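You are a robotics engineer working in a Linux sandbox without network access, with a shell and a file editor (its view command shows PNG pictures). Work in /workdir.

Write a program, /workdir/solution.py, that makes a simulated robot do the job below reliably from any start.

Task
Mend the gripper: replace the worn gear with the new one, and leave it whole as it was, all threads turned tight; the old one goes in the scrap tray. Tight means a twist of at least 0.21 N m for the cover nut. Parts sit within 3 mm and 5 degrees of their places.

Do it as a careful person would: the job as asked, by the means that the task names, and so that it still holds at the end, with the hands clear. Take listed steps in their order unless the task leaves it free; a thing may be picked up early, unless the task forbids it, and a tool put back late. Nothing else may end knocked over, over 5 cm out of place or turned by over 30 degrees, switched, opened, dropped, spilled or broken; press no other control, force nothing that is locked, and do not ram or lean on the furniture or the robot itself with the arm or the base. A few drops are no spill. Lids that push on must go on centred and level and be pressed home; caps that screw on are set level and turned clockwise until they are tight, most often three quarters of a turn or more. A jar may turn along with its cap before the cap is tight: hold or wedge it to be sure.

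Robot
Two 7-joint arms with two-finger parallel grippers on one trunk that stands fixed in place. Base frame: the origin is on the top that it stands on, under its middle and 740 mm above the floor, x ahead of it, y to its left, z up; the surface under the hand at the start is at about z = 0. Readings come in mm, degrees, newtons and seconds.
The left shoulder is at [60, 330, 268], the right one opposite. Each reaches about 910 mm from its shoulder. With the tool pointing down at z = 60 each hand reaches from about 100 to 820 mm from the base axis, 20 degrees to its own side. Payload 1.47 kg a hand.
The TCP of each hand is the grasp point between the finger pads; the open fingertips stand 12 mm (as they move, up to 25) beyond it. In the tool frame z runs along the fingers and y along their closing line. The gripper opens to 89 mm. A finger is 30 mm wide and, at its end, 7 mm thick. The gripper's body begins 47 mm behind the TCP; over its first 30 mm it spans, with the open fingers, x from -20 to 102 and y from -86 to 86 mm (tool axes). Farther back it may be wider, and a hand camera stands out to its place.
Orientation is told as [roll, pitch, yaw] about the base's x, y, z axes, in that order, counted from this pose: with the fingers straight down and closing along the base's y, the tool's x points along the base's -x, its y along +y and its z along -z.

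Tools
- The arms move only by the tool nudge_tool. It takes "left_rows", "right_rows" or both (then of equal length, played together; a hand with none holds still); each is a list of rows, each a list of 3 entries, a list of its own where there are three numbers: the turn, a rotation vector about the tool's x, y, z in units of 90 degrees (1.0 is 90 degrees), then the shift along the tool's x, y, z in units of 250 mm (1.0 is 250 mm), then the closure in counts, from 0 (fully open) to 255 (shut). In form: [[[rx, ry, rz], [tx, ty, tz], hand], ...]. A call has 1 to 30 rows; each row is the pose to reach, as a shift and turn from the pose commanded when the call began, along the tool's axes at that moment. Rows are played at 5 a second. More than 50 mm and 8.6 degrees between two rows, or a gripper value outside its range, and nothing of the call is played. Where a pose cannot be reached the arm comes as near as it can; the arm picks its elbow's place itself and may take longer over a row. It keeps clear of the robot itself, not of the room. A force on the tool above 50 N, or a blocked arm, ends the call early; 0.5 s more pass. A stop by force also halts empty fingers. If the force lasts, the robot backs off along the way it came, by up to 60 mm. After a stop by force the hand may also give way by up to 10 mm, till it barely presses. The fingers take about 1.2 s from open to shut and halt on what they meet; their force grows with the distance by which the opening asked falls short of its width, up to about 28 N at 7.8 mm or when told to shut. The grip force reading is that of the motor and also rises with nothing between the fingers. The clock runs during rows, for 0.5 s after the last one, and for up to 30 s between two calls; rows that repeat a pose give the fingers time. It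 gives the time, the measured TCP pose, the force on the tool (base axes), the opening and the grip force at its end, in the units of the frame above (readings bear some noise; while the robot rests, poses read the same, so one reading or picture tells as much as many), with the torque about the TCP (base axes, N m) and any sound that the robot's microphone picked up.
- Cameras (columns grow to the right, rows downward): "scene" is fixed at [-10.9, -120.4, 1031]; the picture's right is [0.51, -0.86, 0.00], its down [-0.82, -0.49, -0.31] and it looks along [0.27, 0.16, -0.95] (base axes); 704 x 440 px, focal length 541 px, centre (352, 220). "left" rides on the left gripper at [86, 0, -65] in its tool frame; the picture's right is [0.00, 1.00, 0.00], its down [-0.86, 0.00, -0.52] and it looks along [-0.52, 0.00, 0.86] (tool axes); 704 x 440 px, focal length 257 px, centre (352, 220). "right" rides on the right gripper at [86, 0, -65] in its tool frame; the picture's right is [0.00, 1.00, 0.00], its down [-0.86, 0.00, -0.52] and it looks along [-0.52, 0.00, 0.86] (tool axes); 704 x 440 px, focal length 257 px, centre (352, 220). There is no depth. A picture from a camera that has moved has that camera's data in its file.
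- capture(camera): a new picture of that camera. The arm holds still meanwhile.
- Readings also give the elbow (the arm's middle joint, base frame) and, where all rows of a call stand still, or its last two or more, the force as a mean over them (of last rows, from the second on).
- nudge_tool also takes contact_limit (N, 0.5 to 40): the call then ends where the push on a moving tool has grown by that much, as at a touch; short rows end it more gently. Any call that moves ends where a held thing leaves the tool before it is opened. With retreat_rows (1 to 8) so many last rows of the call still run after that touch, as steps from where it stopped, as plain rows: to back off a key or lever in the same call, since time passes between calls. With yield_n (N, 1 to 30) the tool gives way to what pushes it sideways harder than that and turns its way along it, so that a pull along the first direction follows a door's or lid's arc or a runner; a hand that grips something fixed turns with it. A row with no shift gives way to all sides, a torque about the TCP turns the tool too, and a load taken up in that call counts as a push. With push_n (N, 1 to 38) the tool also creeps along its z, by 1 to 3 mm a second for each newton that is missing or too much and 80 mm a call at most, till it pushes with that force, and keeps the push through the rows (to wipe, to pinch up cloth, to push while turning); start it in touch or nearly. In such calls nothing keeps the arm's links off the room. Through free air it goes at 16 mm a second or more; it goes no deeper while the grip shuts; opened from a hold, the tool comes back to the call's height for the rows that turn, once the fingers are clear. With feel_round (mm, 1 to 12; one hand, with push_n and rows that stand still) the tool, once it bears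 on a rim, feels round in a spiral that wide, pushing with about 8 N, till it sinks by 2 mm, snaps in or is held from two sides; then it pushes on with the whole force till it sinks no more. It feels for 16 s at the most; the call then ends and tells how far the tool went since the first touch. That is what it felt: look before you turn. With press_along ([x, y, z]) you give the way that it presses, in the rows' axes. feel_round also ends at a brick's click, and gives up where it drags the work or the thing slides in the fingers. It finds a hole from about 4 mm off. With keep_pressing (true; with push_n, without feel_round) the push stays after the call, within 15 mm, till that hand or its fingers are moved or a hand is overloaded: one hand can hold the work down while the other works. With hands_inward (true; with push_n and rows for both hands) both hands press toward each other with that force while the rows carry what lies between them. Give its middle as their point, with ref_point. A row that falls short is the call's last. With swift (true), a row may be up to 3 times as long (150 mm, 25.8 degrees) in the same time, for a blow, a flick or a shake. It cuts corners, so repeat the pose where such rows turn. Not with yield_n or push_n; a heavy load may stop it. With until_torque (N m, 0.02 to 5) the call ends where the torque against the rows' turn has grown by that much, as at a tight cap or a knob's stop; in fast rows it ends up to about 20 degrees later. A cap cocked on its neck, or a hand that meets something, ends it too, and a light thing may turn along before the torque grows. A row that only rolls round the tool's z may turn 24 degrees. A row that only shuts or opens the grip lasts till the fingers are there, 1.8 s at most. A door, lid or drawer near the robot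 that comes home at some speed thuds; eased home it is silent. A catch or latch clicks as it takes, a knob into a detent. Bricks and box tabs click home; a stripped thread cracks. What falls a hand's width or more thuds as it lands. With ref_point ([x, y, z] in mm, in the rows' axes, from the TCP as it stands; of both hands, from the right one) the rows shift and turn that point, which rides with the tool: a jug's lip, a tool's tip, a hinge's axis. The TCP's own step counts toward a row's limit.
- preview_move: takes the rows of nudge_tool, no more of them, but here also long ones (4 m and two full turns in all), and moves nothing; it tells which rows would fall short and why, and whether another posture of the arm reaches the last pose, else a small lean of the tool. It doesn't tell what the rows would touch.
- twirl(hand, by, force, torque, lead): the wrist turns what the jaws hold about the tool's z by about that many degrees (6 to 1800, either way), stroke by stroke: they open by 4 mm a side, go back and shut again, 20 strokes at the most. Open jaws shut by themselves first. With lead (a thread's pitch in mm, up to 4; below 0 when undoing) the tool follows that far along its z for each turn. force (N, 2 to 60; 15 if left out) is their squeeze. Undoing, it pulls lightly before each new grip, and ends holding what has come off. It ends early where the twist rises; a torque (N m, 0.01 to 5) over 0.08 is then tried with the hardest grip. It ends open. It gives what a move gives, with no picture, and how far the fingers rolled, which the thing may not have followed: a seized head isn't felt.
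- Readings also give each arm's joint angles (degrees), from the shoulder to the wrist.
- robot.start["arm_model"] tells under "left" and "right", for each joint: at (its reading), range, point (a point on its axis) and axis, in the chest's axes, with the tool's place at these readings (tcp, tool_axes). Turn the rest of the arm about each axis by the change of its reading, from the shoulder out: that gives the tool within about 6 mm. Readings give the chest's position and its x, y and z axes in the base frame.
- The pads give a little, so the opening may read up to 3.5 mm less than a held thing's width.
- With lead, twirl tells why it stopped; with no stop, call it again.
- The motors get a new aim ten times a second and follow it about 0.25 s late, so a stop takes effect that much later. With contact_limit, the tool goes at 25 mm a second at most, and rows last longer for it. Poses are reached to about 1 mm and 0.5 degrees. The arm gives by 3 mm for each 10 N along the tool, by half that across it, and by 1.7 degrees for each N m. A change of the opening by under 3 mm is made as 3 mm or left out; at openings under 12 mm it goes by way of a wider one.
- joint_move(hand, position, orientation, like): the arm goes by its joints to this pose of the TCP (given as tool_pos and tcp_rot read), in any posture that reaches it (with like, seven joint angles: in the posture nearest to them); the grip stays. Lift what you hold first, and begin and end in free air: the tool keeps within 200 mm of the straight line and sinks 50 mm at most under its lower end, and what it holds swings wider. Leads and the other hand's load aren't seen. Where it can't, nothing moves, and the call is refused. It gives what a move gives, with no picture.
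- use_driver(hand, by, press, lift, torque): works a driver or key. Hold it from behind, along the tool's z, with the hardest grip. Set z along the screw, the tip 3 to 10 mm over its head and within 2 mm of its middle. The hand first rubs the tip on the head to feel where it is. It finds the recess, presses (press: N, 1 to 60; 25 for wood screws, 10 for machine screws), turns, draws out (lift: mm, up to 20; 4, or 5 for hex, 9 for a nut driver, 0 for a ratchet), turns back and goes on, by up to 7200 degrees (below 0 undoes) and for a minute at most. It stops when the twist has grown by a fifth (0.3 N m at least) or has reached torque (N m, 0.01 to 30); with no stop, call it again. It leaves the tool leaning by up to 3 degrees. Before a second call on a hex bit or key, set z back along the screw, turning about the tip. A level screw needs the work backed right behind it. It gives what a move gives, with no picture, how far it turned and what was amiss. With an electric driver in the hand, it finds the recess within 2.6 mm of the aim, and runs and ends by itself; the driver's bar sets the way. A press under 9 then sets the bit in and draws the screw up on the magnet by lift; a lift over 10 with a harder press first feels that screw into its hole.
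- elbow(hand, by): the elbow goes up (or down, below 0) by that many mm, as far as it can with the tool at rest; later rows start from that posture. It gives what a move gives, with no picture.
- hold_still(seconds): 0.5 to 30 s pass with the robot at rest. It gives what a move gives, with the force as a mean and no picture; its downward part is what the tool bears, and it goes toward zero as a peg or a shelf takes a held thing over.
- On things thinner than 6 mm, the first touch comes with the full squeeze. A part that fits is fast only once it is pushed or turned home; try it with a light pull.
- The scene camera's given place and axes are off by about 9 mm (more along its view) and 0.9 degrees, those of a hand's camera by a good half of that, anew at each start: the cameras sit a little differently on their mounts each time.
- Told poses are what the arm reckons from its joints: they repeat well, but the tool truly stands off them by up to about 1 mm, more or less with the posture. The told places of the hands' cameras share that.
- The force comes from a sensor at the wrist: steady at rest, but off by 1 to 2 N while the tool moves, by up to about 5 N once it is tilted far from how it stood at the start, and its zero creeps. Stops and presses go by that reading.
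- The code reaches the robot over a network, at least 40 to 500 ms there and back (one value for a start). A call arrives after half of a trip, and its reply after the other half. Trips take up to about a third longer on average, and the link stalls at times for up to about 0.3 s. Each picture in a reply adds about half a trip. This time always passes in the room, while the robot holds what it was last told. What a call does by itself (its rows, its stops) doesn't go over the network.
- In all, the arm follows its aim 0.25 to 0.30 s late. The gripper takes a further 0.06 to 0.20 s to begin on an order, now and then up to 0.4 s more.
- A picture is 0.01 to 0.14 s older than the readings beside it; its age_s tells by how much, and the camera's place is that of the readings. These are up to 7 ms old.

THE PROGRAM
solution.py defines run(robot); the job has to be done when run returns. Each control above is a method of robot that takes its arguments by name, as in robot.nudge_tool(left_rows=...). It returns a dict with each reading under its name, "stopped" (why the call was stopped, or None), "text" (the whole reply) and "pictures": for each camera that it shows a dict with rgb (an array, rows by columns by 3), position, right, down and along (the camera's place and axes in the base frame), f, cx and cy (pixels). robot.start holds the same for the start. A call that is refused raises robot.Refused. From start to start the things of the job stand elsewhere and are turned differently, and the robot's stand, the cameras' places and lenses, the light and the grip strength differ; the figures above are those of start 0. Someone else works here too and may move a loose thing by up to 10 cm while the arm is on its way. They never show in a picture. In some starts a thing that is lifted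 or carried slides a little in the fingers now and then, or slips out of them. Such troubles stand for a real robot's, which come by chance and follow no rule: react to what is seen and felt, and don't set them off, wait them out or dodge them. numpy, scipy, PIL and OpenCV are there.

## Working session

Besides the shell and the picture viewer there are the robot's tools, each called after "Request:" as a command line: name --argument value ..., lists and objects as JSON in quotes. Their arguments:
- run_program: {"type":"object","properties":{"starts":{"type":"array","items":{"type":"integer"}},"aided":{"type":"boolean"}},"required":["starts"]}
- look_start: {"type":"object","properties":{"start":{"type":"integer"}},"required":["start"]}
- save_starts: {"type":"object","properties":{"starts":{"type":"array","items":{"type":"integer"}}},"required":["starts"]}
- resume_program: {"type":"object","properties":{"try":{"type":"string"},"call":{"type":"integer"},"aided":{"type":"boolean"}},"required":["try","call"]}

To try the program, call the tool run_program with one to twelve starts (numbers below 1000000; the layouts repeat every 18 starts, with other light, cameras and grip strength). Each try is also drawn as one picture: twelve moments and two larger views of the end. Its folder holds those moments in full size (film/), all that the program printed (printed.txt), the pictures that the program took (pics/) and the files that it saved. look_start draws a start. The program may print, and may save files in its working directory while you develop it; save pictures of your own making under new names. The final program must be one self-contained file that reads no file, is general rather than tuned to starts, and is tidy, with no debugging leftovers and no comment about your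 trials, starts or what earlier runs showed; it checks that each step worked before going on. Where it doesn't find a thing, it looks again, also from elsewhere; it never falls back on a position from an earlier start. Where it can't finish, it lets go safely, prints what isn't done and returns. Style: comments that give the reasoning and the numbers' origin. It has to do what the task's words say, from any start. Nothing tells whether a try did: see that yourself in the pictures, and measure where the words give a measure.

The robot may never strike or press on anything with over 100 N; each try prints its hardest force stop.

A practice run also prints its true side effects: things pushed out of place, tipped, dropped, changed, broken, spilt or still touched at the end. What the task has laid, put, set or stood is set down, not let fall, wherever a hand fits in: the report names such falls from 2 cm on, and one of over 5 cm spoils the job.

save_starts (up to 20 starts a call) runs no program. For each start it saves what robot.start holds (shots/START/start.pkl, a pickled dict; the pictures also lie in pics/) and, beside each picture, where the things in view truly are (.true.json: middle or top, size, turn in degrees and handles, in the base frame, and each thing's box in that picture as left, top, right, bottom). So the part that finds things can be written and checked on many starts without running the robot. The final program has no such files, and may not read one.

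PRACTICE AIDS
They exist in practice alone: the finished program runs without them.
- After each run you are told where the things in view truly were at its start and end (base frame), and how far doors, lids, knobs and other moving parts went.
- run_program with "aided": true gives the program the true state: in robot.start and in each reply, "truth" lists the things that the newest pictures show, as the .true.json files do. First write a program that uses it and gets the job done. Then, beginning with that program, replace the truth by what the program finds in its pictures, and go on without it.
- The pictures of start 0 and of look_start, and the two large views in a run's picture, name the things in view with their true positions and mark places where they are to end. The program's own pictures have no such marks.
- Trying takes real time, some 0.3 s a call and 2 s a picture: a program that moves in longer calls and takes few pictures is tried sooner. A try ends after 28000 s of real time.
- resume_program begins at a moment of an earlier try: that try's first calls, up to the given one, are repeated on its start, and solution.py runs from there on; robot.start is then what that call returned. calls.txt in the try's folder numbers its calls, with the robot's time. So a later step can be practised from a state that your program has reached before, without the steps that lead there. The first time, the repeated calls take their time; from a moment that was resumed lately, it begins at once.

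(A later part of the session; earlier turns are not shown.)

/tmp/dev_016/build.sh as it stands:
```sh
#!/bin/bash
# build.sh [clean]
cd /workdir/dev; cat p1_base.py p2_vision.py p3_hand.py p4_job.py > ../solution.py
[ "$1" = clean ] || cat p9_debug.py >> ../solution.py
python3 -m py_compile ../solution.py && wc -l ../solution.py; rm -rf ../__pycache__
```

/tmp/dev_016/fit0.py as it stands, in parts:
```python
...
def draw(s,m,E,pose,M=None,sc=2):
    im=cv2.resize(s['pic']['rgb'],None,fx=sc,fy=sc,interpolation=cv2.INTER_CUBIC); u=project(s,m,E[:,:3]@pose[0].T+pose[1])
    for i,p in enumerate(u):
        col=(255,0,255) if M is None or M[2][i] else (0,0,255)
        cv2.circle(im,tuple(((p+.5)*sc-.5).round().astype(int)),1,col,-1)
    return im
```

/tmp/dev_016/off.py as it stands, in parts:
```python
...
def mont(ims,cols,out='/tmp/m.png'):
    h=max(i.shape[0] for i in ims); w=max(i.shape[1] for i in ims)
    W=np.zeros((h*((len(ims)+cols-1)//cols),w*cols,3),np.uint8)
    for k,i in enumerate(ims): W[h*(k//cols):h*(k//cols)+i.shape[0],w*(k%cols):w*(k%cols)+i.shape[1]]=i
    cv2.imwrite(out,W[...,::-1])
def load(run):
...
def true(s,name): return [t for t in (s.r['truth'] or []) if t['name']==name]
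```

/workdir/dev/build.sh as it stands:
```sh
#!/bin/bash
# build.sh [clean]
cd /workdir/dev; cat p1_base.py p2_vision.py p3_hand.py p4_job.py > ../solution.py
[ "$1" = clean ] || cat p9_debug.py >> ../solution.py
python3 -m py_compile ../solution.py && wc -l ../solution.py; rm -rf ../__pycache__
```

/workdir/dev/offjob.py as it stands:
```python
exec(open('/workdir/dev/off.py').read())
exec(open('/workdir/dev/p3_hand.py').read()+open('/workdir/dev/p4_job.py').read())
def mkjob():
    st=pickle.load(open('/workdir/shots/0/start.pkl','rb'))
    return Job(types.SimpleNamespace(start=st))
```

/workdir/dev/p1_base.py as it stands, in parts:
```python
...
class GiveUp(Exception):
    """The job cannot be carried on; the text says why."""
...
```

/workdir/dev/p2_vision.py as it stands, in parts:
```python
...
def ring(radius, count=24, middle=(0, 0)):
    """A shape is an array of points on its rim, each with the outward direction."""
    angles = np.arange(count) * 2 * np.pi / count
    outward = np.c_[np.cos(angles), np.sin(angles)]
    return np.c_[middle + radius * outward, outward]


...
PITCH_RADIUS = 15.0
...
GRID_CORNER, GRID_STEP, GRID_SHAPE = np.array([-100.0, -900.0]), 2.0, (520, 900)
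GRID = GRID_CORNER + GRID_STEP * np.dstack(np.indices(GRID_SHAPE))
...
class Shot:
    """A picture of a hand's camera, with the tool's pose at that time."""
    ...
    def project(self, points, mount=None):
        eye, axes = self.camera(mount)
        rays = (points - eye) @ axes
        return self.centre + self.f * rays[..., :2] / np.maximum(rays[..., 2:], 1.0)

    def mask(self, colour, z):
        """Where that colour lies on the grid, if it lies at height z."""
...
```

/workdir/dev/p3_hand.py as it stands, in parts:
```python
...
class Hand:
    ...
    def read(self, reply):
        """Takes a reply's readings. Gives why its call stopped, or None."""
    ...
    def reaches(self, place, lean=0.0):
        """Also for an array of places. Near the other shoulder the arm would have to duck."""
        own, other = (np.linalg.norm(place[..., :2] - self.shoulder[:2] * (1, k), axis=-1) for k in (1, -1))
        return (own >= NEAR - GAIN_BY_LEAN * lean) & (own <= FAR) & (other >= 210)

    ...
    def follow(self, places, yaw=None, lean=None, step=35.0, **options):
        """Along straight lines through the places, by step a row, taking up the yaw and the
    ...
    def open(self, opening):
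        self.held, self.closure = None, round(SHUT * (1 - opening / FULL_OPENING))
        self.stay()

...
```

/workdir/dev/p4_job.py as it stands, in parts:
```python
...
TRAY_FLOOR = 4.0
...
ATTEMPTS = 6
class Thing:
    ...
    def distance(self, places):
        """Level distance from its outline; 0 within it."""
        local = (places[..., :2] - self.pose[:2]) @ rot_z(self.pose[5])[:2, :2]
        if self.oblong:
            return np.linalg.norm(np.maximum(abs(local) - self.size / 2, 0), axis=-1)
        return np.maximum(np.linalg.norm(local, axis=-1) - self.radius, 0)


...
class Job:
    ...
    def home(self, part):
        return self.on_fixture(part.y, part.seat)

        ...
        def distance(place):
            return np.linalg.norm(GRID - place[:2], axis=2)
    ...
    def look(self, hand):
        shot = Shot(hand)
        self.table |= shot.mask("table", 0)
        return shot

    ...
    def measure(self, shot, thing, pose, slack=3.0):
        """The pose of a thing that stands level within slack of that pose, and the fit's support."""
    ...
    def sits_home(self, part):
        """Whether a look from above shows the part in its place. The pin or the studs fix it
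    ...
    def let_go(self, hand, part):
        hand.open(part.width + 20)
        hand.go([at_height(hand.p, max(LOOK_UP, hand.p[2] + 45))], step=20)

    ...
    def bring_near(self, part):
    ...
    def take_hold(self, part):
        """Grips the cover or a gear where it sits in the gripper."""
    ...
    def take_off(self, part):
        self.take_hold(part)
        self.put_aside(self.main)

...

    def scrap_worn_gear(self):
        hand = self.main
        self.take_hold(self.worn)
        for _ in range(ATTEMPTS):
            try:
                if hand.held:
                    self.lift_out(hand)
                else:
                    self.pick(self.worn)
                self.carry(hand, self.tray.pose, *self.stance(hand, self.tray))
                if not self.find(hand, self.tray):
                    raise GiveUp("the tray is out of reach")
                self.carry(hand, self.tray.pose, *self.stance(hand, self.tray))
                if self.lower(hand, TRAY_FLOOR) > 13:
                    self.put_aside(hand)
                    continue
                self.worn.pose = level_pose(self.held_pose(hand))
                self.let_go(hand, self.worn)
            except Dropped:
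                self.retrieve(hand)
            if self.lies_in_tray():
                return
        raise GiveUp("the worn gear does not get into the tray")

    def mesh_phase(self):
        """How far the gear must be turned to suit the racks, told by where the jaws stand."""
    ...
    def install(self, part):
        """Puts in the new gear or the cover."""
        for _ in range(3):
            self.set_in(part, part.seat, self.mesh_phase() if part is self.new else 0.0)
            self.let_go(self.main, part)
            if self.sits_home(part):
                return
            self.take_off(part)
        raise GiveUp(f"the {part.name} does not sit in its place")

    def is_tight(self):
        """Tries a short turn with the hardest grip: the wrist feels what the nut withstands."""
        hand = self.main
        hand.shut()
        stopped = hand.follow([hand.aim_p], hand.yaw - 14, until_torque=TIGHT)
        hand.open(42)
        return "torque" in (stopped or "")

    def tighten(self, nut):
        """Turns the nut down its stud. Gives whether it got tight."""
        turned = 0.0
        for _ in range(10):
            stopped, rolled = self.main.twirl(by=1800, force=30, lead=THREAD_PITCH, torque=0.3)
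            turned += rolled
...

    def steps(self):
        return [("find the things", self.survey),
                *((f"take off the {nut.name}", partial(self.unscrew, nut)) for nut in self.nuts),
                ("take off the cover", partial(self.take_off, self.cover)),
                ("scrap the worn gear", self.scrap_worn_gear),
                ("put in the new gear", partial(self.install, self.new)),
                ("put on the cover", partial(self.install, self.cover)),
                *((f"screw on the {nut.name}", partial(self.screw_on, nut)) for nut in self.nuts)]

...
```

View /tmp/m.png

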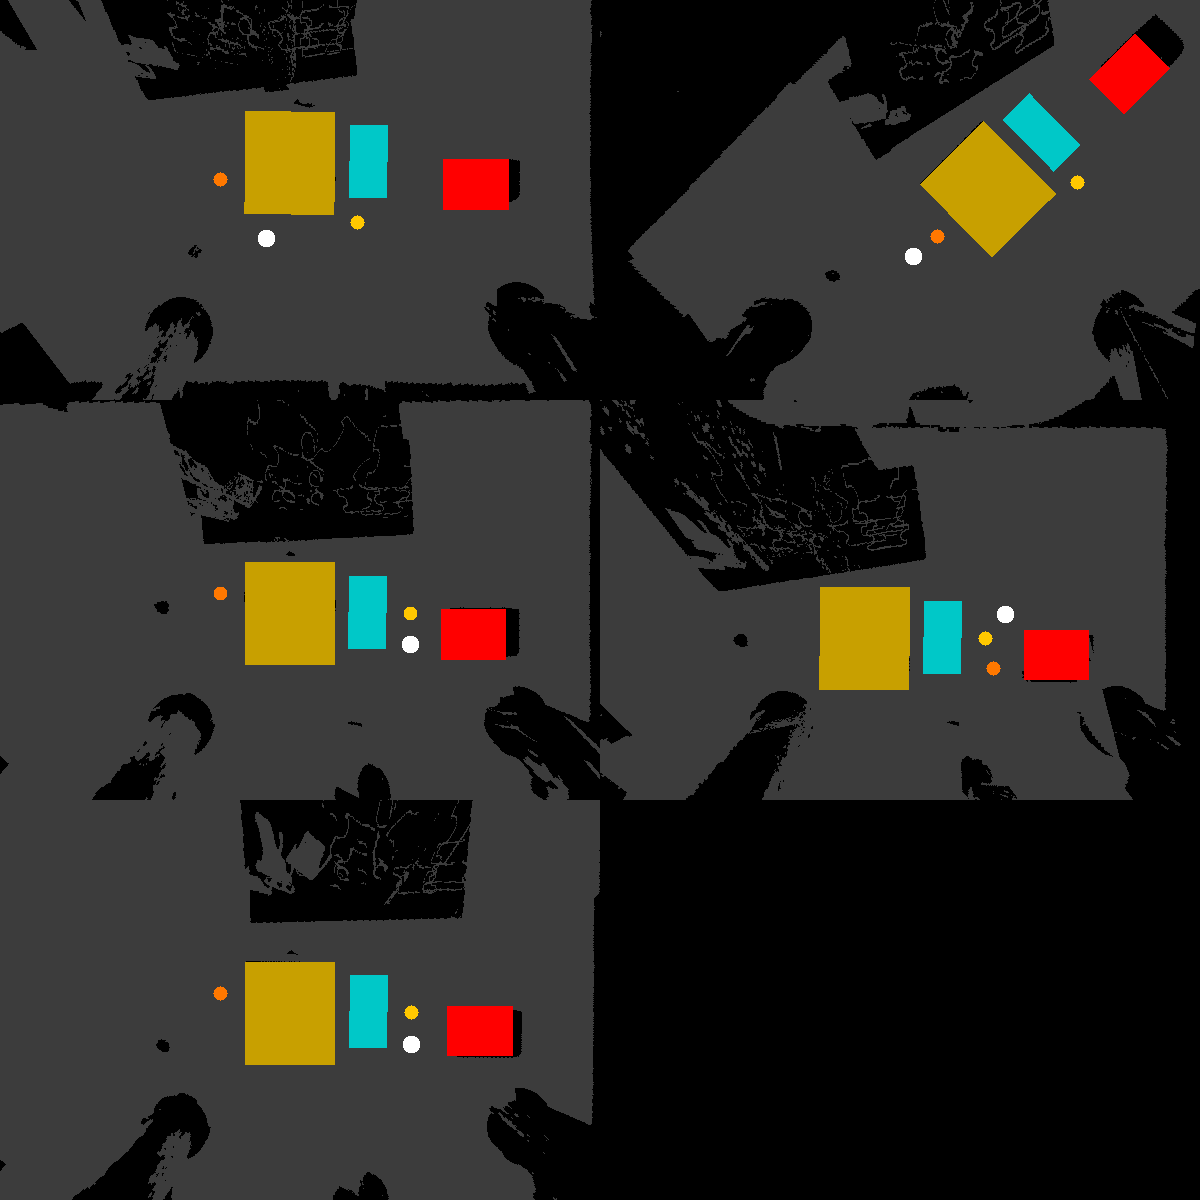

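```bash
cd /workdir; cat > /tmp/a.py <<'E'
exec(open('/workdir/dev/offjob.py').read())
ims=[]
for run in ('016_start0','016_start16'):
  for s in load(run):
    w=true(s,'worn gear')
    if w and w[0]['foot_top_z'][0]<6 and s.r['n'] in (167,184,141,157):
        c=np.array(w[0]['centre']); im=draw(s,[],4,(c,150)); ims.append(im)
        log=np.log(cv2.GaussianBlur(s.rgb,(0,0),0.8)+6); a=log[...,1]-log[...,0]-s.hand.table_tint[0]; b=log[...,1]-log[...,2]-s.hand.table_tint[1]
        for name,pts in (('gear',np.c_[ring(11,8)[:,:2],np.full(8,-1)]+c),('hub',np.c_[ring(7,8)[:,:2],np.full(8,11)]+c),('floor',np.c_[ring(30,8)[:,:2],np.full(8,-11)]+c)):
            px=s.project(pts).round().astype(int); px=px[(px[:,0]<704)&(px[:,1]<440)&(px>=0).all(1)]
            print(s.r['n'],name,a[px[:,1],px[:,0]],b[px[:,1],px[:,0]])
mont(ims,4)
E
python3 /tmp/a.py
```

```text
167 gear [-0.49 -0.49 -0.51 -0.47 -0.46 -0.69 -0.52 -0.86] [0.26 0.29 0.3  0.24 0.22 0.5  0.29 0.49]
167 hub [-0.52 -0.53 -0.52 -0.54 -0.53 -0.51 -0.5  -0.49] [0.26 0.27 0.29 0.35 0.25 0.27 0.23 0.28]
167 floor [-1.08 -1.15 -1.21 -1.29 -1.21 -1.12 -0.47 -1.03] [-0.08 -0.06 -0.04 -0.03 -0.07 -0.06  0.26 -0.08]
184 gear [-0.49 -0.48 -0.5  -0.48 -0.53 -0.86 -1.1  -0.48] [0.29 0.26 0.3  0.29 0.27 0.52 0.47 0.22]
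184 hub [-0.54 -0.52 -0.51 -0.5  -0.49 -0.52 -0.51 -0.5 ] [0.29 0.29 0.26 0.28 0.28 0.26 0.31 0.32]
184 floor [-1.41 -1.44 -1.25 -1.36 -1.23 -0.68 -1.08 -1.37] [ 0.    0.02 -0.04  0.01 -0.05  0.28  0.09 -0.01]
141 gear [-0.48 -0.47 -0.5  -0.51 -0.45 -0.6  -0.68 -0.95] [0.28 0.31 0.31 0.25 0.26 0.39 0.43 0.49]
141 hub [-0.54 -0.54 -0.53 -0.49 -0.51 -0.5  -0.51 -0.49] [0.28 0.3  0.29 0.3  0.28 0.26 0.23 0.29]
141 floor [-1.12 -1.18 -1.19 -1.3  -1.24 -1.19 -0.57 -1.05] [-0.06 -0.07 -0.04  0.01 -0.03 -0.05  0.32 -0.06]
157 gear [-0.49 -0.48 -0.5  -0.48 -0.48 -0.79 -1.06 -0.51] [0.24 0.29 0.33 0.28 0.22 0.47 0.26 0.23]
157 hub [-0.61 -0.53 -0.51 -0.5  -0.49 -0.5  -0.5  -0.51] [0.31 0.31 0.32 0.29 0.3  0.28 0.33 0.33]
157 floor [-1.41 -1.44 -1.36 -1.37 -1.27 -0.54 -1.01 -1.38] [ 0.03  0.03  0.06  0.03 -0.05  0.25  0.12 -0.  ]
```

View /tmp/m.png

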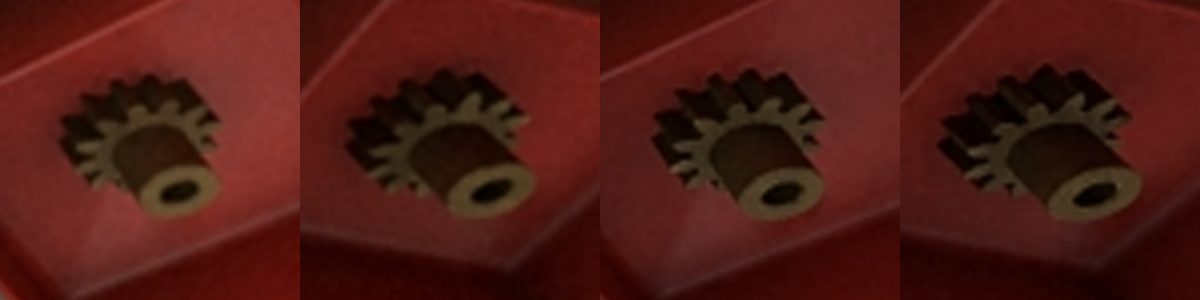

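```bash
cd /workdir/dev; python3 - <<'E'
p='p4_job.py'; s=open(p).read()
a=s.index("        shot = Shot(hand)\n        poses = [self.measure(shot, self.worn"); b=s.index("    def scrap_worn_gear")
s=s[:a]+'''        brown = Shot(hand).mask(self.worn.colour, TRAY_FLOOR + self.worn.height)
        area = brown[self.tray.distance(GRID) == 0].sum() * GRID_STEP ** 2
        return area > math.pi * self.worn.radius ** 2 / 2

'''+s[b:]
s=s.replace('''    def steps(self):
        return [("find the things", self.survey),
''','''    def fetch_new_gear(self):
        """Comes first, so that nothing is taken apart unless the new gear can be had."""
        for _ in range(ATTEMPTS):
            if self.main.reaches(self.new.pose):
                return
            self.bring_near(self.new)
        raise GiveUp("the new gear cannot be brought within reach")

    def steps(self):
        return [("find the things", self.survey),
                ("fetch the new gear", self.fetch_new_gear),
''')
s=s.replace('''            if self.sits_home(part):
                return
            self.take_off(part)
        raise GiveUp(f"the {part.name} does not sit in its place")
''','''            if self.sits_home(part):
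                return
            self.take_off(part)
        raise GiveUp(f"the {part.name} does not sit in its place")

    def set_jaws(self):
        """If the racks have been pushed along, the gear drives them back."""
        hand = self.main
        for _ in range(3):
            phase = self.mesh_phase()
            if abs(math.radians(phase)) * PITCH_RADIUS < 1.5:       # half of the 3 mm allowed
                return
            self.take_hold(self.new)
            hand.follow([hand.aim_p], hand.yaw - phase, until_torque=0.15)
            self.new.pose = self.home(self.new)
            self.let_go(hand, self.new)
        raise GiveUp("the jaws do not go back to their places")
''')
s=s.replace('''                ("put on the cover",''','''                ("check the jaws", self.set_jaws),
                ("put on the cover",''')
open(p,'w').write(s)
E
./build.sh
```

```text
1196 ../solution.py
```

Request:
run_program --starts '[1,2,3,4,5,7,8,9,11,13,15,17]' --aided true

```text
start 1: the program ran to its end; ended at 83 s after 47 calls; force stops 0; side effects: none; picture: runs/017_start1/film.png
truly, at the start (base frame, mm): short jaw middle [292.0, -128.0, 46.0], turned -45.0 degrees; long jaw middle [282.0, -89.0, 46.0], turned -45.0 degrees; new gear middle [153.0, 227.0, 11.0], turned 8.0 degrees; gripper cover middle [322.0, -74.0, 60.0], turned -45.0 degrees; cover nut middle [278.0, -30.0, 63.0], turned -45.0 degrees; cover nut middle [366.0, -118.0, 63.0], turned -45.0 degrees; grip scrap top [562.0, -371.0, 4.0], turned -45.0 degrees; gripper leaflet middle [566.0, 13.0, 133.0], turned -58.0 degrees; scrap tray middle [562.0, -371.0, 15.0], turned -45.0 degrees
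truly, at the end (base frame, mm): short jaw middle [292.0, -128.0, 46.0], turned -45.0 degrees; long jaw middle [282.0, -89.0, 46.0], turned -45.0 degrees; new gear middle [419.0, -160.0, 11.0], turned 3.0 degrees; gripper cover middle [322.0, -74.0, 60.0], turned -45.0 degrees; cover nut middle [278.0, -30.0, 63.0], turned -45.0 degrees; cover nut middle [366.0, -118.0, 63.0], turned -45.0 degrees; grip scrap top [562.0, -371.0, 4.0], turned -45.0 degrees; gripper leaflet middle [566.0, 13.0, 133.0], turned -58.0 degrees; scrap tray middle [562.0, -371.0, 15.0], turned -45.0 degrees
Stopped: the left arm's way is not free (the arm fell short). Not done: fetch the new gear, take off the first nut, take off the second nut, take off the cover, scrap the worn gear, put in the new gear, check the jaws, put on the cover, screw on the first nut, screw on the second nut.
calls 47 t 83.0

start 2: the program ran to its end; ended at 1246 s after 248 calls; force stops 0; side effects: none; picture: runs/017_start2/film.png
truly, at the start (base frame, mm): short jaw middle [216.0, 102.0, 46.0], turned -90.0 degrees; long jaw middle [237.0, 137.0, 46.0], turned -90.0 degrees; new gear middle [285.0, 369.0, 11.0], turned 107.0 degrees; gripper cover middle [275.0, 120.0, 60.0], turned -90.0 degrees; cover nut middle [275.0, 182.0, 63.0], turned -90.0 degrees; cover nut middle [275.0, 58.0, 63.0], turned -90.0 degrees; grip scrap top [235.0, -260.0, 4.0], turned -90.0 degrees; gripper leaflet middle [512.0, 87.0, 133.0], turned -88.0 degrees
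truly, at the end (base frame, mm): short jaw middle [216.0, 102.0, 46.0], turned -90.0 degrees; long jaw middle [237.0, 137.0, 46.0], turned -90.0 degrees; new gear middle [275.0, 120.0, 50.0], turned 89.0 degrees; gripper cover middle [275.0, 120.0, 60.0], turned -90.0 degrees; cover nut middle [275.0, 182.0, 62.0], turned -115.0 degrees; cover nut middle [275.0, 58.0, 62.0], turned 23.0 degrees; worn gear middle [236.0, -260.0, 15.0], turned -130.0 degrees; grip scrap top [235.0, -260.0, 4.0], turned -90.0 degrees; gripper leaflet middle [512.0, 87.0, 133.0], turned -88.0 degrees
calls 248 t 1245.9

start 3: the program ran to its end; ended at 1877 s after 306 calls; force stops 0; side effects: none; picture: runs/017_start3/film.png
truly, at the start (base frame, mm): short jaw middle [216.0, 102.0, 46.0], turned -90.0 degrees; long jaw middle [237.0, 137.0, 46.0], turned -90.0 degrees; new gear middle [361.0, 267.0, 11.0], turned -174.0 degrees; gripper cover middle [275.0, 120.0, 60.0], turned -90.0 degrees; cover nut middle [275.0, 182.0, 63.0], turned -90.0 degrees; cover nut middle [275.0, 58.0, 63.0], turned -90.0 degrees; grip scrap top [235.0, -260.0, 4.0], turned -90.0 degrees; gripper leaflet middle [558.0, 19.0, 133.0], turned -88.0 degrees
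truly, at the end (base frame, mm): short jaw middle [216.0, 102.0, 46.0], turned -90.0 degrees; long jaw middle [237.0, 137.0, 46.0], turned -90.0 degrees; new gear middle [275.0, 119.0, 50.0], turned 180.0 degrees; gripper cover middle [275.0, 120.0, 60.0], turned -90.0 degrees; cover nut middle [275.0, 182.0, 62.0], turned -33.0 degrees; cover nut middle [275.0, 58.0, 62.0], turned 128.0 degrees; worn gear middle [239.0, -259.0, 15.0], turned -130.0 degrees; grip scrap top [235.0, -260.0, 4.0], turned -90.0 degrees; gripper leaflet middle [558.0, 19.0, 133.0], turned -88.0 degrees
calls 306 t 1877.1

start 4: the program ran to its end; ended at 1239 s after 283 calls; force stops 0; side effects: none; picture: runs/017_start4/film.png
truly, at the start (base frame, mm): short jaw middle [216.0, 102.0, 46.0], turned -90.0 degrees; long jaw middle [237.0, 137.0, 46.0], turned -90.0 degrees; new gear middle [322.0, 532.0, 11.0], turned -122.0 degrees; gripper cover middle [275.0, 120.0, 60.0], turned -90.0 degrees; cover nut middle [275.0, 182.0, 63.0], turned -90.0 degrees; cover nut middle [275.0, 58.0, 63.0], turned -90.0 degrees; grip scrap top [235.0, -260.0, 4.0], turned -90.0 degrees; gripper leaflet middle [527.0, 45.0, 133.0], turned -92.0 degrees
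truly, at the end (base frame, mm): short jaw middle [216.0, 102.0, 46.0], turned -90.0 degrees; long jaw middle [237.0, 137.0, 46.0], turned -90.0 degrees; new gear middle [275.0, 120.0, 50.0], turned -151.0 degrees; gripper cover middle [275.0, 120.0, 60.0], turned -90.0 degrees; cover nut middle [275.0, 182.0, 62.0], turned -178.0 degrees; cover nut middle [275.0, 58.0, 62.0], turned 179.0 degrees; worn gear middle [237.0, -260.0, 15.0], turned -131.0 degrees; grip scrap top [235.0, -260.0, 4.0], turned -90.0 degrees; gripper leaflet middle [527.0, 45.0, 133.0], turned -92.0 degrees
calls 283 t 1239.0

start 5: the program ran to its end; ended at 1144 s after 243 calls; force stops 0; side effects: none; picture: runs/017_start5/film.png
truly, at the start (base frame, mm): short jaw middle [216.0, 103.0, 46.0], turned -90.0 degrees; long jaw middle [236.0, 137.0, 46.0], turned -90.0 degrees; new gear middle [332.0, 354.0, 11.0], turned 125.0 degrees; gripper cover middle [275.0, 120.0, 60.0], turned -90.0 degrees; cover nut middle [275.0, 182.0, 63.0], turned -90.0 degrees; cover nut middle [275.0, 58.0, 63.0], turned -90.0 degrees; grip scrap top [235.0, -260.0, 4.0], turned -90.0 degrees; gripper leaflet middle [551.0, 1.0, 133.0], turned -93.0 degrees; scrap tray middle [235.0, -260.0, 15.0], turned -90.0 degrees
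truly, at the end (base frame, mm): short jaw middle [216.0, 102.0, 46.0], turned -90.0 degrees; long jaw middle [237.0, 138.0, 46.0], turned -90.0 degrees; new gear middle [275.0, 120.0, 50.0], turned 93.0 degrees; gripper cover middle [275.0, 121.0, 60.0], turned -90.0 degrees; cover nut middle [275.0, 182.0, 62.0], turned 1.0 degrees; cover nut middle [275.0, 58.0, 62.0], turned 127.0 degrees; worn gear middle [238.0, -259.0, 15.0], turned -130.0 degrees; grip scrap top [235.0, -260.0, 4.0], turned -90.0 degrees; gripper leaflet middle [551.0, 1.0, 133.0], turned -93.0 degrees
calls 243 t 1143.9

start 7: the program ran to its end; ended at 1394 s after 291 calls; force stops 0; side effects: none; picture: runs/017_start7/film.png
truly, at the start (base frame, mm): short jaw middle [216.0, 102.0, 46.0], turned -90.0 degrees; long jaw middle [237.0, 137.0, 46.0], turned -90.0 degrees; new gear middle [244.0, 457.0, 11.0], turned -163.0 degrees; gripper cover middle [275.0, 120.0, 60.0], turned -90.0 degrees; cover nut middle [275.0, 182.0, 63.0], turned -90.0 degrees; cover nut middle [275.0, 58.0, 63.0], turned -90.0 degrees; grip scrap top [235.0, -260.0, 4.0], turned -90.0 degrees; gripper leaflet middle [512.0, -12.0, 133.0], turned -101.0 degrees; scrap tray middle [235.0, -260.0, 15.0], turned -90.0 degrees
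truly, at the end (base frame, mm): short jaw middle [216.0, 102.0, 46.0], turned -90.0 degrees; long jaw middle [237.0, 137.0, 46.0], turned -90.0 degrees; new gear middle [275.0, 120.0, 50.0], turned 149.0 degrees; gripper cover middle [275.0, 120.0, 60.0], turned -90.0 degrees; cover nut middle [275.0, 182.0, 62.0], turned -38.0 degrees; cover nut middle [275.0, 58.0, 62.0], turned 171.0 degrees; worn gear middle [236.0, -259.0, 15.0], turned -131.0 degrees; grip scrap top [235.0, -260.0, 4.0], turned -90.0 degrees; gripper leaflet middle [512.0, -12.0, 133.0], turned -101.0 degrees
calls 291 t 1393.8

start 8: the program ran to its end; ended at 653 s after 183 calls; force stops 0; side effects: none; picture: runs/017_start8/film.png
truly, at the start (base frame, mm): short jaw middle [216.0, 102.0, 46.0], turned -90.0 degrees; long jaw middle [237.0, 137.0, 46.0], turned -90.0 degrees; new gear middle [272.0, 245.0, 11.0], turned -80.0 degrees; gripper cover middle [275.0, 120.0, 60.0], turned -90.0 degrees; cover nut middle [275.0, 182.0, 63.0], turned -90.0 degrees; cover nut middle [275.0, 58.0, 63.0], turned -90.0 degrees; gripper leaflet middle [510.0, 209.0, 133.0], turned -76.0 degrees
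truly, at the end (base frame, mm): short jaw middle [216.0, 102.0, 46.0], turned -90.0 degrees; long jaw middle [237.0, 137.0, 46.0], turned -90.0 degrees; new gear middle [325.0, -63.0, 16.0], turned -117.0 degrees; gripper cover middle [275.0, -36.0, 11.0], turned -180.0 degrees; cover nut middle [212.0, -124.0, 8.0], turned -23.0 degrees; cover nut middle [276.0, -122.0, 8.0], turned 88.0 degrees; worn gear middle [236.0, -260.0, 15.0], turned -131.0 degrees; scrap tray middle [235.0, -260.0, 15.0], turned -90.0 degrees; gripper leaflet middle [510.0, 209.0, 133.0], turned -76.0 degrees
Stopped: the new gear is not to be found. Not done: put in the new gear, check the jaws, put on the cover, screw on the first nut, screw on the second nut.
calls 183 t 652.5

start 9: the program ran to its end; ended at 1080 s after 224 calls; force stops 0; side effects: none; picture: runs/017_start9/film.png
truly, at the start (base frame, mm): short jaw middle [316.0, 103.0, 46.0], turned -90.0 degrees; long jaw middle [336.0, 137.0, 46.0], turned -90.0 degrees; new gear middle [256.0, 338.0, 11.0], turned 20.0 degrees; gripper cover middle [375.0, 120.0, 60.0], turned -90.0 degrees; cover nut middle [375.0, 182.0, 63.0], turned -90.0 degrees; cover nut middle [375.0, 58.0, 63.0], turned -90.0 degrees; grip scrap top [335.0, -260.0, 4.0], turned -90.0 degrees; gripper leaflet middle [603.0, 234.0, 133.0], turned -74.0 degrees; scrap tray middle [335.0, -260.0, 15.0], turned -90.0 degrees
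truly, at the end (base frame, mm): short jaw middle [316.0, 103.0, 46.0], turned -89.0 degrees; long jaw middle [337.0, 136.0, 46.0], turned -90.0 degrees; new gear middle [375.0, 120.0, 50.0], turned -9.0 degrees; gripper cover middle [375.0, 121.0, 60.0], turned -90.0 degrees; cover nut middle [375.0, 182.0, 62.0], turned 55.0 degrees; cover nut middle [375.0, 58.0, 62.0], turned -87.0 degrees; worn gear middle [335.0, -260.0, 15.0], turned -130.0 degrees; grip scrap top [335.0, -260.0, 4.0], turned -90.0 degrees; gripper leaflet middle [603.0, 234.0, 133.0], turned -74.0 degrees
calls 224 t 1079.8

start 11: the program ran to its end; ended at 1769 s after 292 calls; force stops 0; side effects: none; picture: runs/017_start11/film.png
truly, at the start (base frame, mm): short jaw middle [316.0, 102.0, 46.0], turned -90.0 degrees; long jaw middle [337.0, 137.0, 46.0], turned -90.0 degrees; gripper cover middle [375.0, 120.0, 60.0], turned -90.0 degrees; cover nut middle [375.0, 182.0, 63.0], turned -90.0 degrees; cover nut middle [375.0, 58.0, 63.0], turned -90.0 degrees; grip scrap top [335.0, -260.0, 4.0], turned -90.0 degrees; gripper leaflet middle [612.0, 53.0, 133.0], turned -94.0 degrees; scrap tray middle [335.0, -260.0, 15.0], turned -90.0 degrees
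truly, at the end (base frame, mm): short jaw middle [316.0, 102.0, 46.0], turned -90.0 degrees; long jaw middle [337.0, 137.0, 46.0], turned -90.0 degrees; new gear middle [375.0, 120.0, 50.0], turned 119.0 degrees; gripper cover middle [375.0, 120.0, 60.0], turned -90.0 degrees; cover nut middle [375.0, 182.0, 62.0], turned -113.0 degrees; cover nut middle [375.0, 58.0, 62.0], turned 155.0 degrees; worn gear middle [334.0, -260.0, 15.0], turned -130.0 degrees; grip scrap top [335.0, -260.0, 4.0], turned -90.0 degrees; gripper leaflet middle [612.0, 53.0, 133.0], turned -94.0 degrees
calls 292 t 1768.4

start 13: the program ran to its end; ended at 569 s after 78 calls; force stops 0; side effects: none; picture: runs/017_start13/film.png
truly, at the start (base frame, mm): short jaw middle [166.0, 153.0, 46.0], turned -90.0 degrees; long jaw middle [186.0, 187.0, 46.0], turned -90.0 degrees; new gear middle [218.0, 417.0, 11.0], turned 174.0 degrees; gripper cover middle [225.0, 170.0, 60.0], turned -90.0 degrees; cover nut middle [225.0, 232.0, 63.0], turned -90.0 degrees; cover nut middle [225.0, 108.0, 63.0], turned -90.0 degrees; grip scrap top [185.0, -210.0, 4.0], turned -90.0 degrees; gripper leaflet middle [440.0, 273.0, 133.0], turned -81.0 degrees
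truly, at the end (base frame, mm): short jaw middle [166.0, 153.0, 46.0], turned -90.0 degrees; long jaw middle [186.0, 187.0, 46.0], turned -90.0 degrees; new gear middle [221.0, -72.0, 11.0], turned 77.0 degrees; gripper cover middle [225.0, 170.0, 60.0], turned -90.0 degrees; cover nut middle [225.0, 232.0, 69.0], turned 17.0 degrees; grip scrap top [185.0, -210.0, 4.0], turned -90.0 degrees; gripper leaflet middle [440.0, 273.0, 133.0], turned -81.0 degrees
Stopped: there is no room to lay down the second nut. Not done: take off the second nut, take off the cover, scrap the worn gear, put in the new gear, check the jaws, put on the cover, screw on the first nut, screw on the second nut.
calls 78 t 568.9

start 15: the program ran to its end; ended at 1206 s after 253 calls; force stops 0; side effects: none; picture: runs/017_start15/film.png
truly, at the start (base frame, mm): short jaw middle [216.0, 152.0, 46.0], turned -90.0 degrees; long jaw middle [237.0, 187.0, 46.0], turned -90.0 degrees; new gear middle [253.0, 401.0, 11.0], turned 114.0 degrees; gripper cover middle [275.0, 170.0, 60.0], turned -90.0 degrees; cover nut middle [275.0, 232.0, 63.0], turned -90.0 degrees; cover nut middle [275.0, 108.0, 63.0], turned -90.0 degrees; gripper leaflet middle [516.0, 267.0, 133.0], turned -82.0 degrees
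truly, at the end (base frame, mm): short jaw middle [216.0, 152.0, 46.0], turned -90.0 degrees; long jaw middle [237.0, 187.0, 46.0], turned -90.0 degrees; new gear middle [275.0, 170.0, 50.0], turned 90.0 degrees; gripper cover middle [275.0, 170.0, 60.0], turned -90.0 degrees; cover nut middle [275.0, 232.0, 62.0], turned 20.0 degrees; cover nut middle [275.0, 108.0, 62.0], turned -82.0 degrees; worn gear middle [236.0, -209.0, 15.0], turned -122.0 degrees; grip scrap top [235.0, -210.0, 4.0], turned -90.0 degrees; gripper leaflet middle [516.0, 267.0, 133.0], turned -82.0 degrees
calls 253 t 1205.6

start 17: the program ran to its end; ended at 1232 s after 239 calls; force stops 0; side effects: none; picture: runs/017_start17/film.png
truly, at the start (base frame, mm): short jaw middle [216.0, 102.0, 46.0], turned -90.0 degrees; long jaw middle [237.0, 137.0, 46.0], turned -90.0 degrees; new gear middle [208.0, 364.0, 11.0], turned -133.0 degrees; gripper cover middle [275.0, 120.0, 60.0], turned -90.0 degrees; cover nut middle [275.0, 182.0, 63.0], turned -90.0 degrees; cover nut middle [275.0, 58.0, 63.0], turned -90.0 degrees; grip scrap top [235.0, -260.0, 4.0], turned -90.0 degrees; gripper leaflet middle [544.0, -6.0, 133.0], turned -89.0 degrees
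truly, at the end (base frame, mm): short jaw middle [216.0, 102.0, 46.0], turned -90.0 degrees; long jaw middle [237.0, 138.0, 46.0], turned -90.0 degrees; new gear middle [275.0, 120.0, 50.0], turned -178.0 degrees; gripper cover middle [274.0, 120.0, 60.0], turned -90.0 degrees; cover nut middle [275.0, 182.0, 62.0], turned -77.0 degrees; cover nut middle [275.0, 58.0, 62.0], turned 23.0 degrees; worn gear middle [236.0, -258.0, 15.0], turned -130.0 degrees; grip scrap top [235.0, -260.0, 4.0], turned -90.0 degrees; gripper leaflet middle [544.0, -6.0, 133.0], turned -89.0 degrees
calls 239 t 1232.2
```

```bash
cd /workdir; for s in 1 2 3 4 5 7 8 9 11 13 15 17; do echo "== $s"; grep -E "^ *[0-9]+ +[0-9.]+ +(! |< (grip|insert|sits_in_hand|sits_home|find|lies_in_tray|tighten|reach_for|is_tight) False)|feel_round|leaves|left the|slip|thud|crack|sound" runs/017_start$s/log.txt | sed -E 's/ +/ /g; s/\. nudge.*went since/FEEL/' | cut -c1-130 | tr '\n' ';' | cut -c1-1500; echo; done
```

```text
== 1
 39 67.6 ! carry GiveUp("the left arm's way is not free (the arm fell short)"); 39 67.6 ! lay_down GiveUp("the left arm's way is not free (the arm fell short)"); 39 67.6 ! put_aside GiveUp("the left arm's way is not free (the arm fell short)"); 39 67.6 ! bring_near GiveUp("the left arm's way is not free (the arm fell short)"); 39 67.6 ! fetch_new_gear GiveUp("the left arm's way is not free (the arm fell short)");

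== 2

== 3
 124 600.5 FEEL the first touch: [0.0, -1.0, -0.1] | stopped in row 2 (right hand): it sank and bears again, or is held from two s; 181 857.2 < is_tight False; 186 877.1 < is_tight False; 191 897.0 < is_tight False; 196 916.5 < is_tight False; 201 936.2 < is_tight False; 206 956.1 < is_tight False; 211 975.5 < is_tight False; 216 995.0 < is_tight False; 216 995.0 < tighten False; 294 1848.6 < is_tight False;

== 4
 39 78.3 . nudge l 15r p [317.5, 409.5, 75.1] [-0.3, 0.3, -166.2] w 0.0 F [0.1, -0.1, 0.3] Tz 0.02 q [10, -26, -32, 168, -23, 37, ; 39 78.3 ! carry Dropped(); 39 78.3 ! lay_down Dropped(); 76 333.5 . nudge r 13r p [276.3, -120.4, 68.2] [-0.2, -0.1, -161.0] w 0.0 F [-0.6, 0.7, 1.0] Tz 0.01 q [-96, 19, 136, 162, -23, 3; 76 333.5 ! carry Dropped(); 76 333.5 ! lay_down Dropped(); 158 680.9 FEEL the first touch: [-0.2, 0.3, 0.1] | stopped in row 2 (right hand): it sank and bears again, or is held from two si; 185 730.2 FEEL the first touch: [-0.8, -0.5, -7.0] | stopped in row 2 (right hand): it sank and bears again, or is held from two ; 200 753.4 < grip False; 260 1169.9 < is_tight False; 265 1189.6 < is_tight False; 270 1209.3 < is_tight False;

== 5
 141 641.0 FEEL the first touch: [-0.5, -1.2, -0.5] | stopped in row 2 (right hand): it sank and bears again, or is held from two ; 230 1114.4 < is_tight False;

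== 7
 163 741.8 < sits_in_hand False; 163 741.8 < insert False; 199 812.1 < grip False; 228 1026.3 < is_tight False; 233 1048.1 < is_tight False; 238 1070.1 < is_tight False; 273 1314.4 < is_tight False; 278 1360.6 < is_tight False;

== 8
 119 559.0 < grip False; 122 561.2 < find False; 140 600.4 . nudge l 25r p [323.5, -102.0, 93.1] [0.1, 0.0, 118.0] w 0.0 F [0.5, 0.7, -0.6] Tz 0.02 q [42, 18, 18, 119, -8, 44, 2]; 140 600.4 ! carry Dropped(); 140 600.4 ! lay_down Dropped(); 183 652.5 ! find GiveUp('the new gear is not to be found'); 183 652.5 ! pick GiveUp('the new gear is not to be found'); 183 652.5 ! set_in GiveUp('the new gear is not to be found'); 183 652.5 ! install GiveUp('the new gear is not to be found');

== 9
 136 625.8 FEEL the first touch: [0.1, -0.7, -9.5] | stopped in row 2 (right hand): it sank and bears again, or is held from two s; 206 902.1 FEEL the first touch: [0.3, -0.2, -0.1];

== 11
 156 669.5 FEEL the first touch: [-0.2, -0.7, -11.1] | stopped in row 2 (right hand): it sank and bears again, or is held from two; 195 1070.3 < is_tight False; 200 1090.0 < is_tight False; 205 1109.6 < is_tight False; 210 1130.5 < is_tight False; 215 1150.4 < is_tight False; 220 1170.0 < is_tight False; 225 1189.4 < is_tight False; 230 1209.2 < is_tight False; 230 1209.2 < tighten False; 269 1572.5 FEEL the first touch: [0.0, 0.3, -0.2] | stopped in row 2 (right hand): it sank and bears again, or is held from two s; 280 1739.9 < is_tight False;

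== 13
 76 564.2 ! free_spot GiveUp('there is no room to lay down the second nut'); 76 564.2 ! lay_down GiveUp('there is no room to lay down the second nut'); 76 564.2 ! put_aside GiveUp('there is no room to lay down the second nut'); 76 564.2 ! unscrew GiveUp('there is no room to lay down the second nut'); 76 564.2 ! free_spot GiveUp('there is no room to lay down the second nut'); 76 564.2 ! lay_down GiveUp('there is no room to lay down the second nut'); 76 564.2 ! put_aside GiveUp('there is no room to lay down the second nut');

== 15
 59 298.7 . nudge r 23r p [205.0, -66.2, 69.4] [0.0, 0.1, -68.4] w 0.0 F [0.0, 0.1, -0.1] Tz 0.0 q [4, -28, 64, 160, 41, 41, -80] ; 59 298.7 ! carry Dropped(); 59 298.7 ! lay_down Dropped(); 163 702.3 < grip False; 235 986.0 FEEL the first touch: [-0.3, -0.3, -2.7] | stopped in row 2 (right hand): it sank and bears again, or is held from two ;

== 17
 144 720.3 FEEL the first touch: [-0.2, -1.1, -0.2] | stopped in row 2 (right hand): it sank and bears again, or is held from two ;
```

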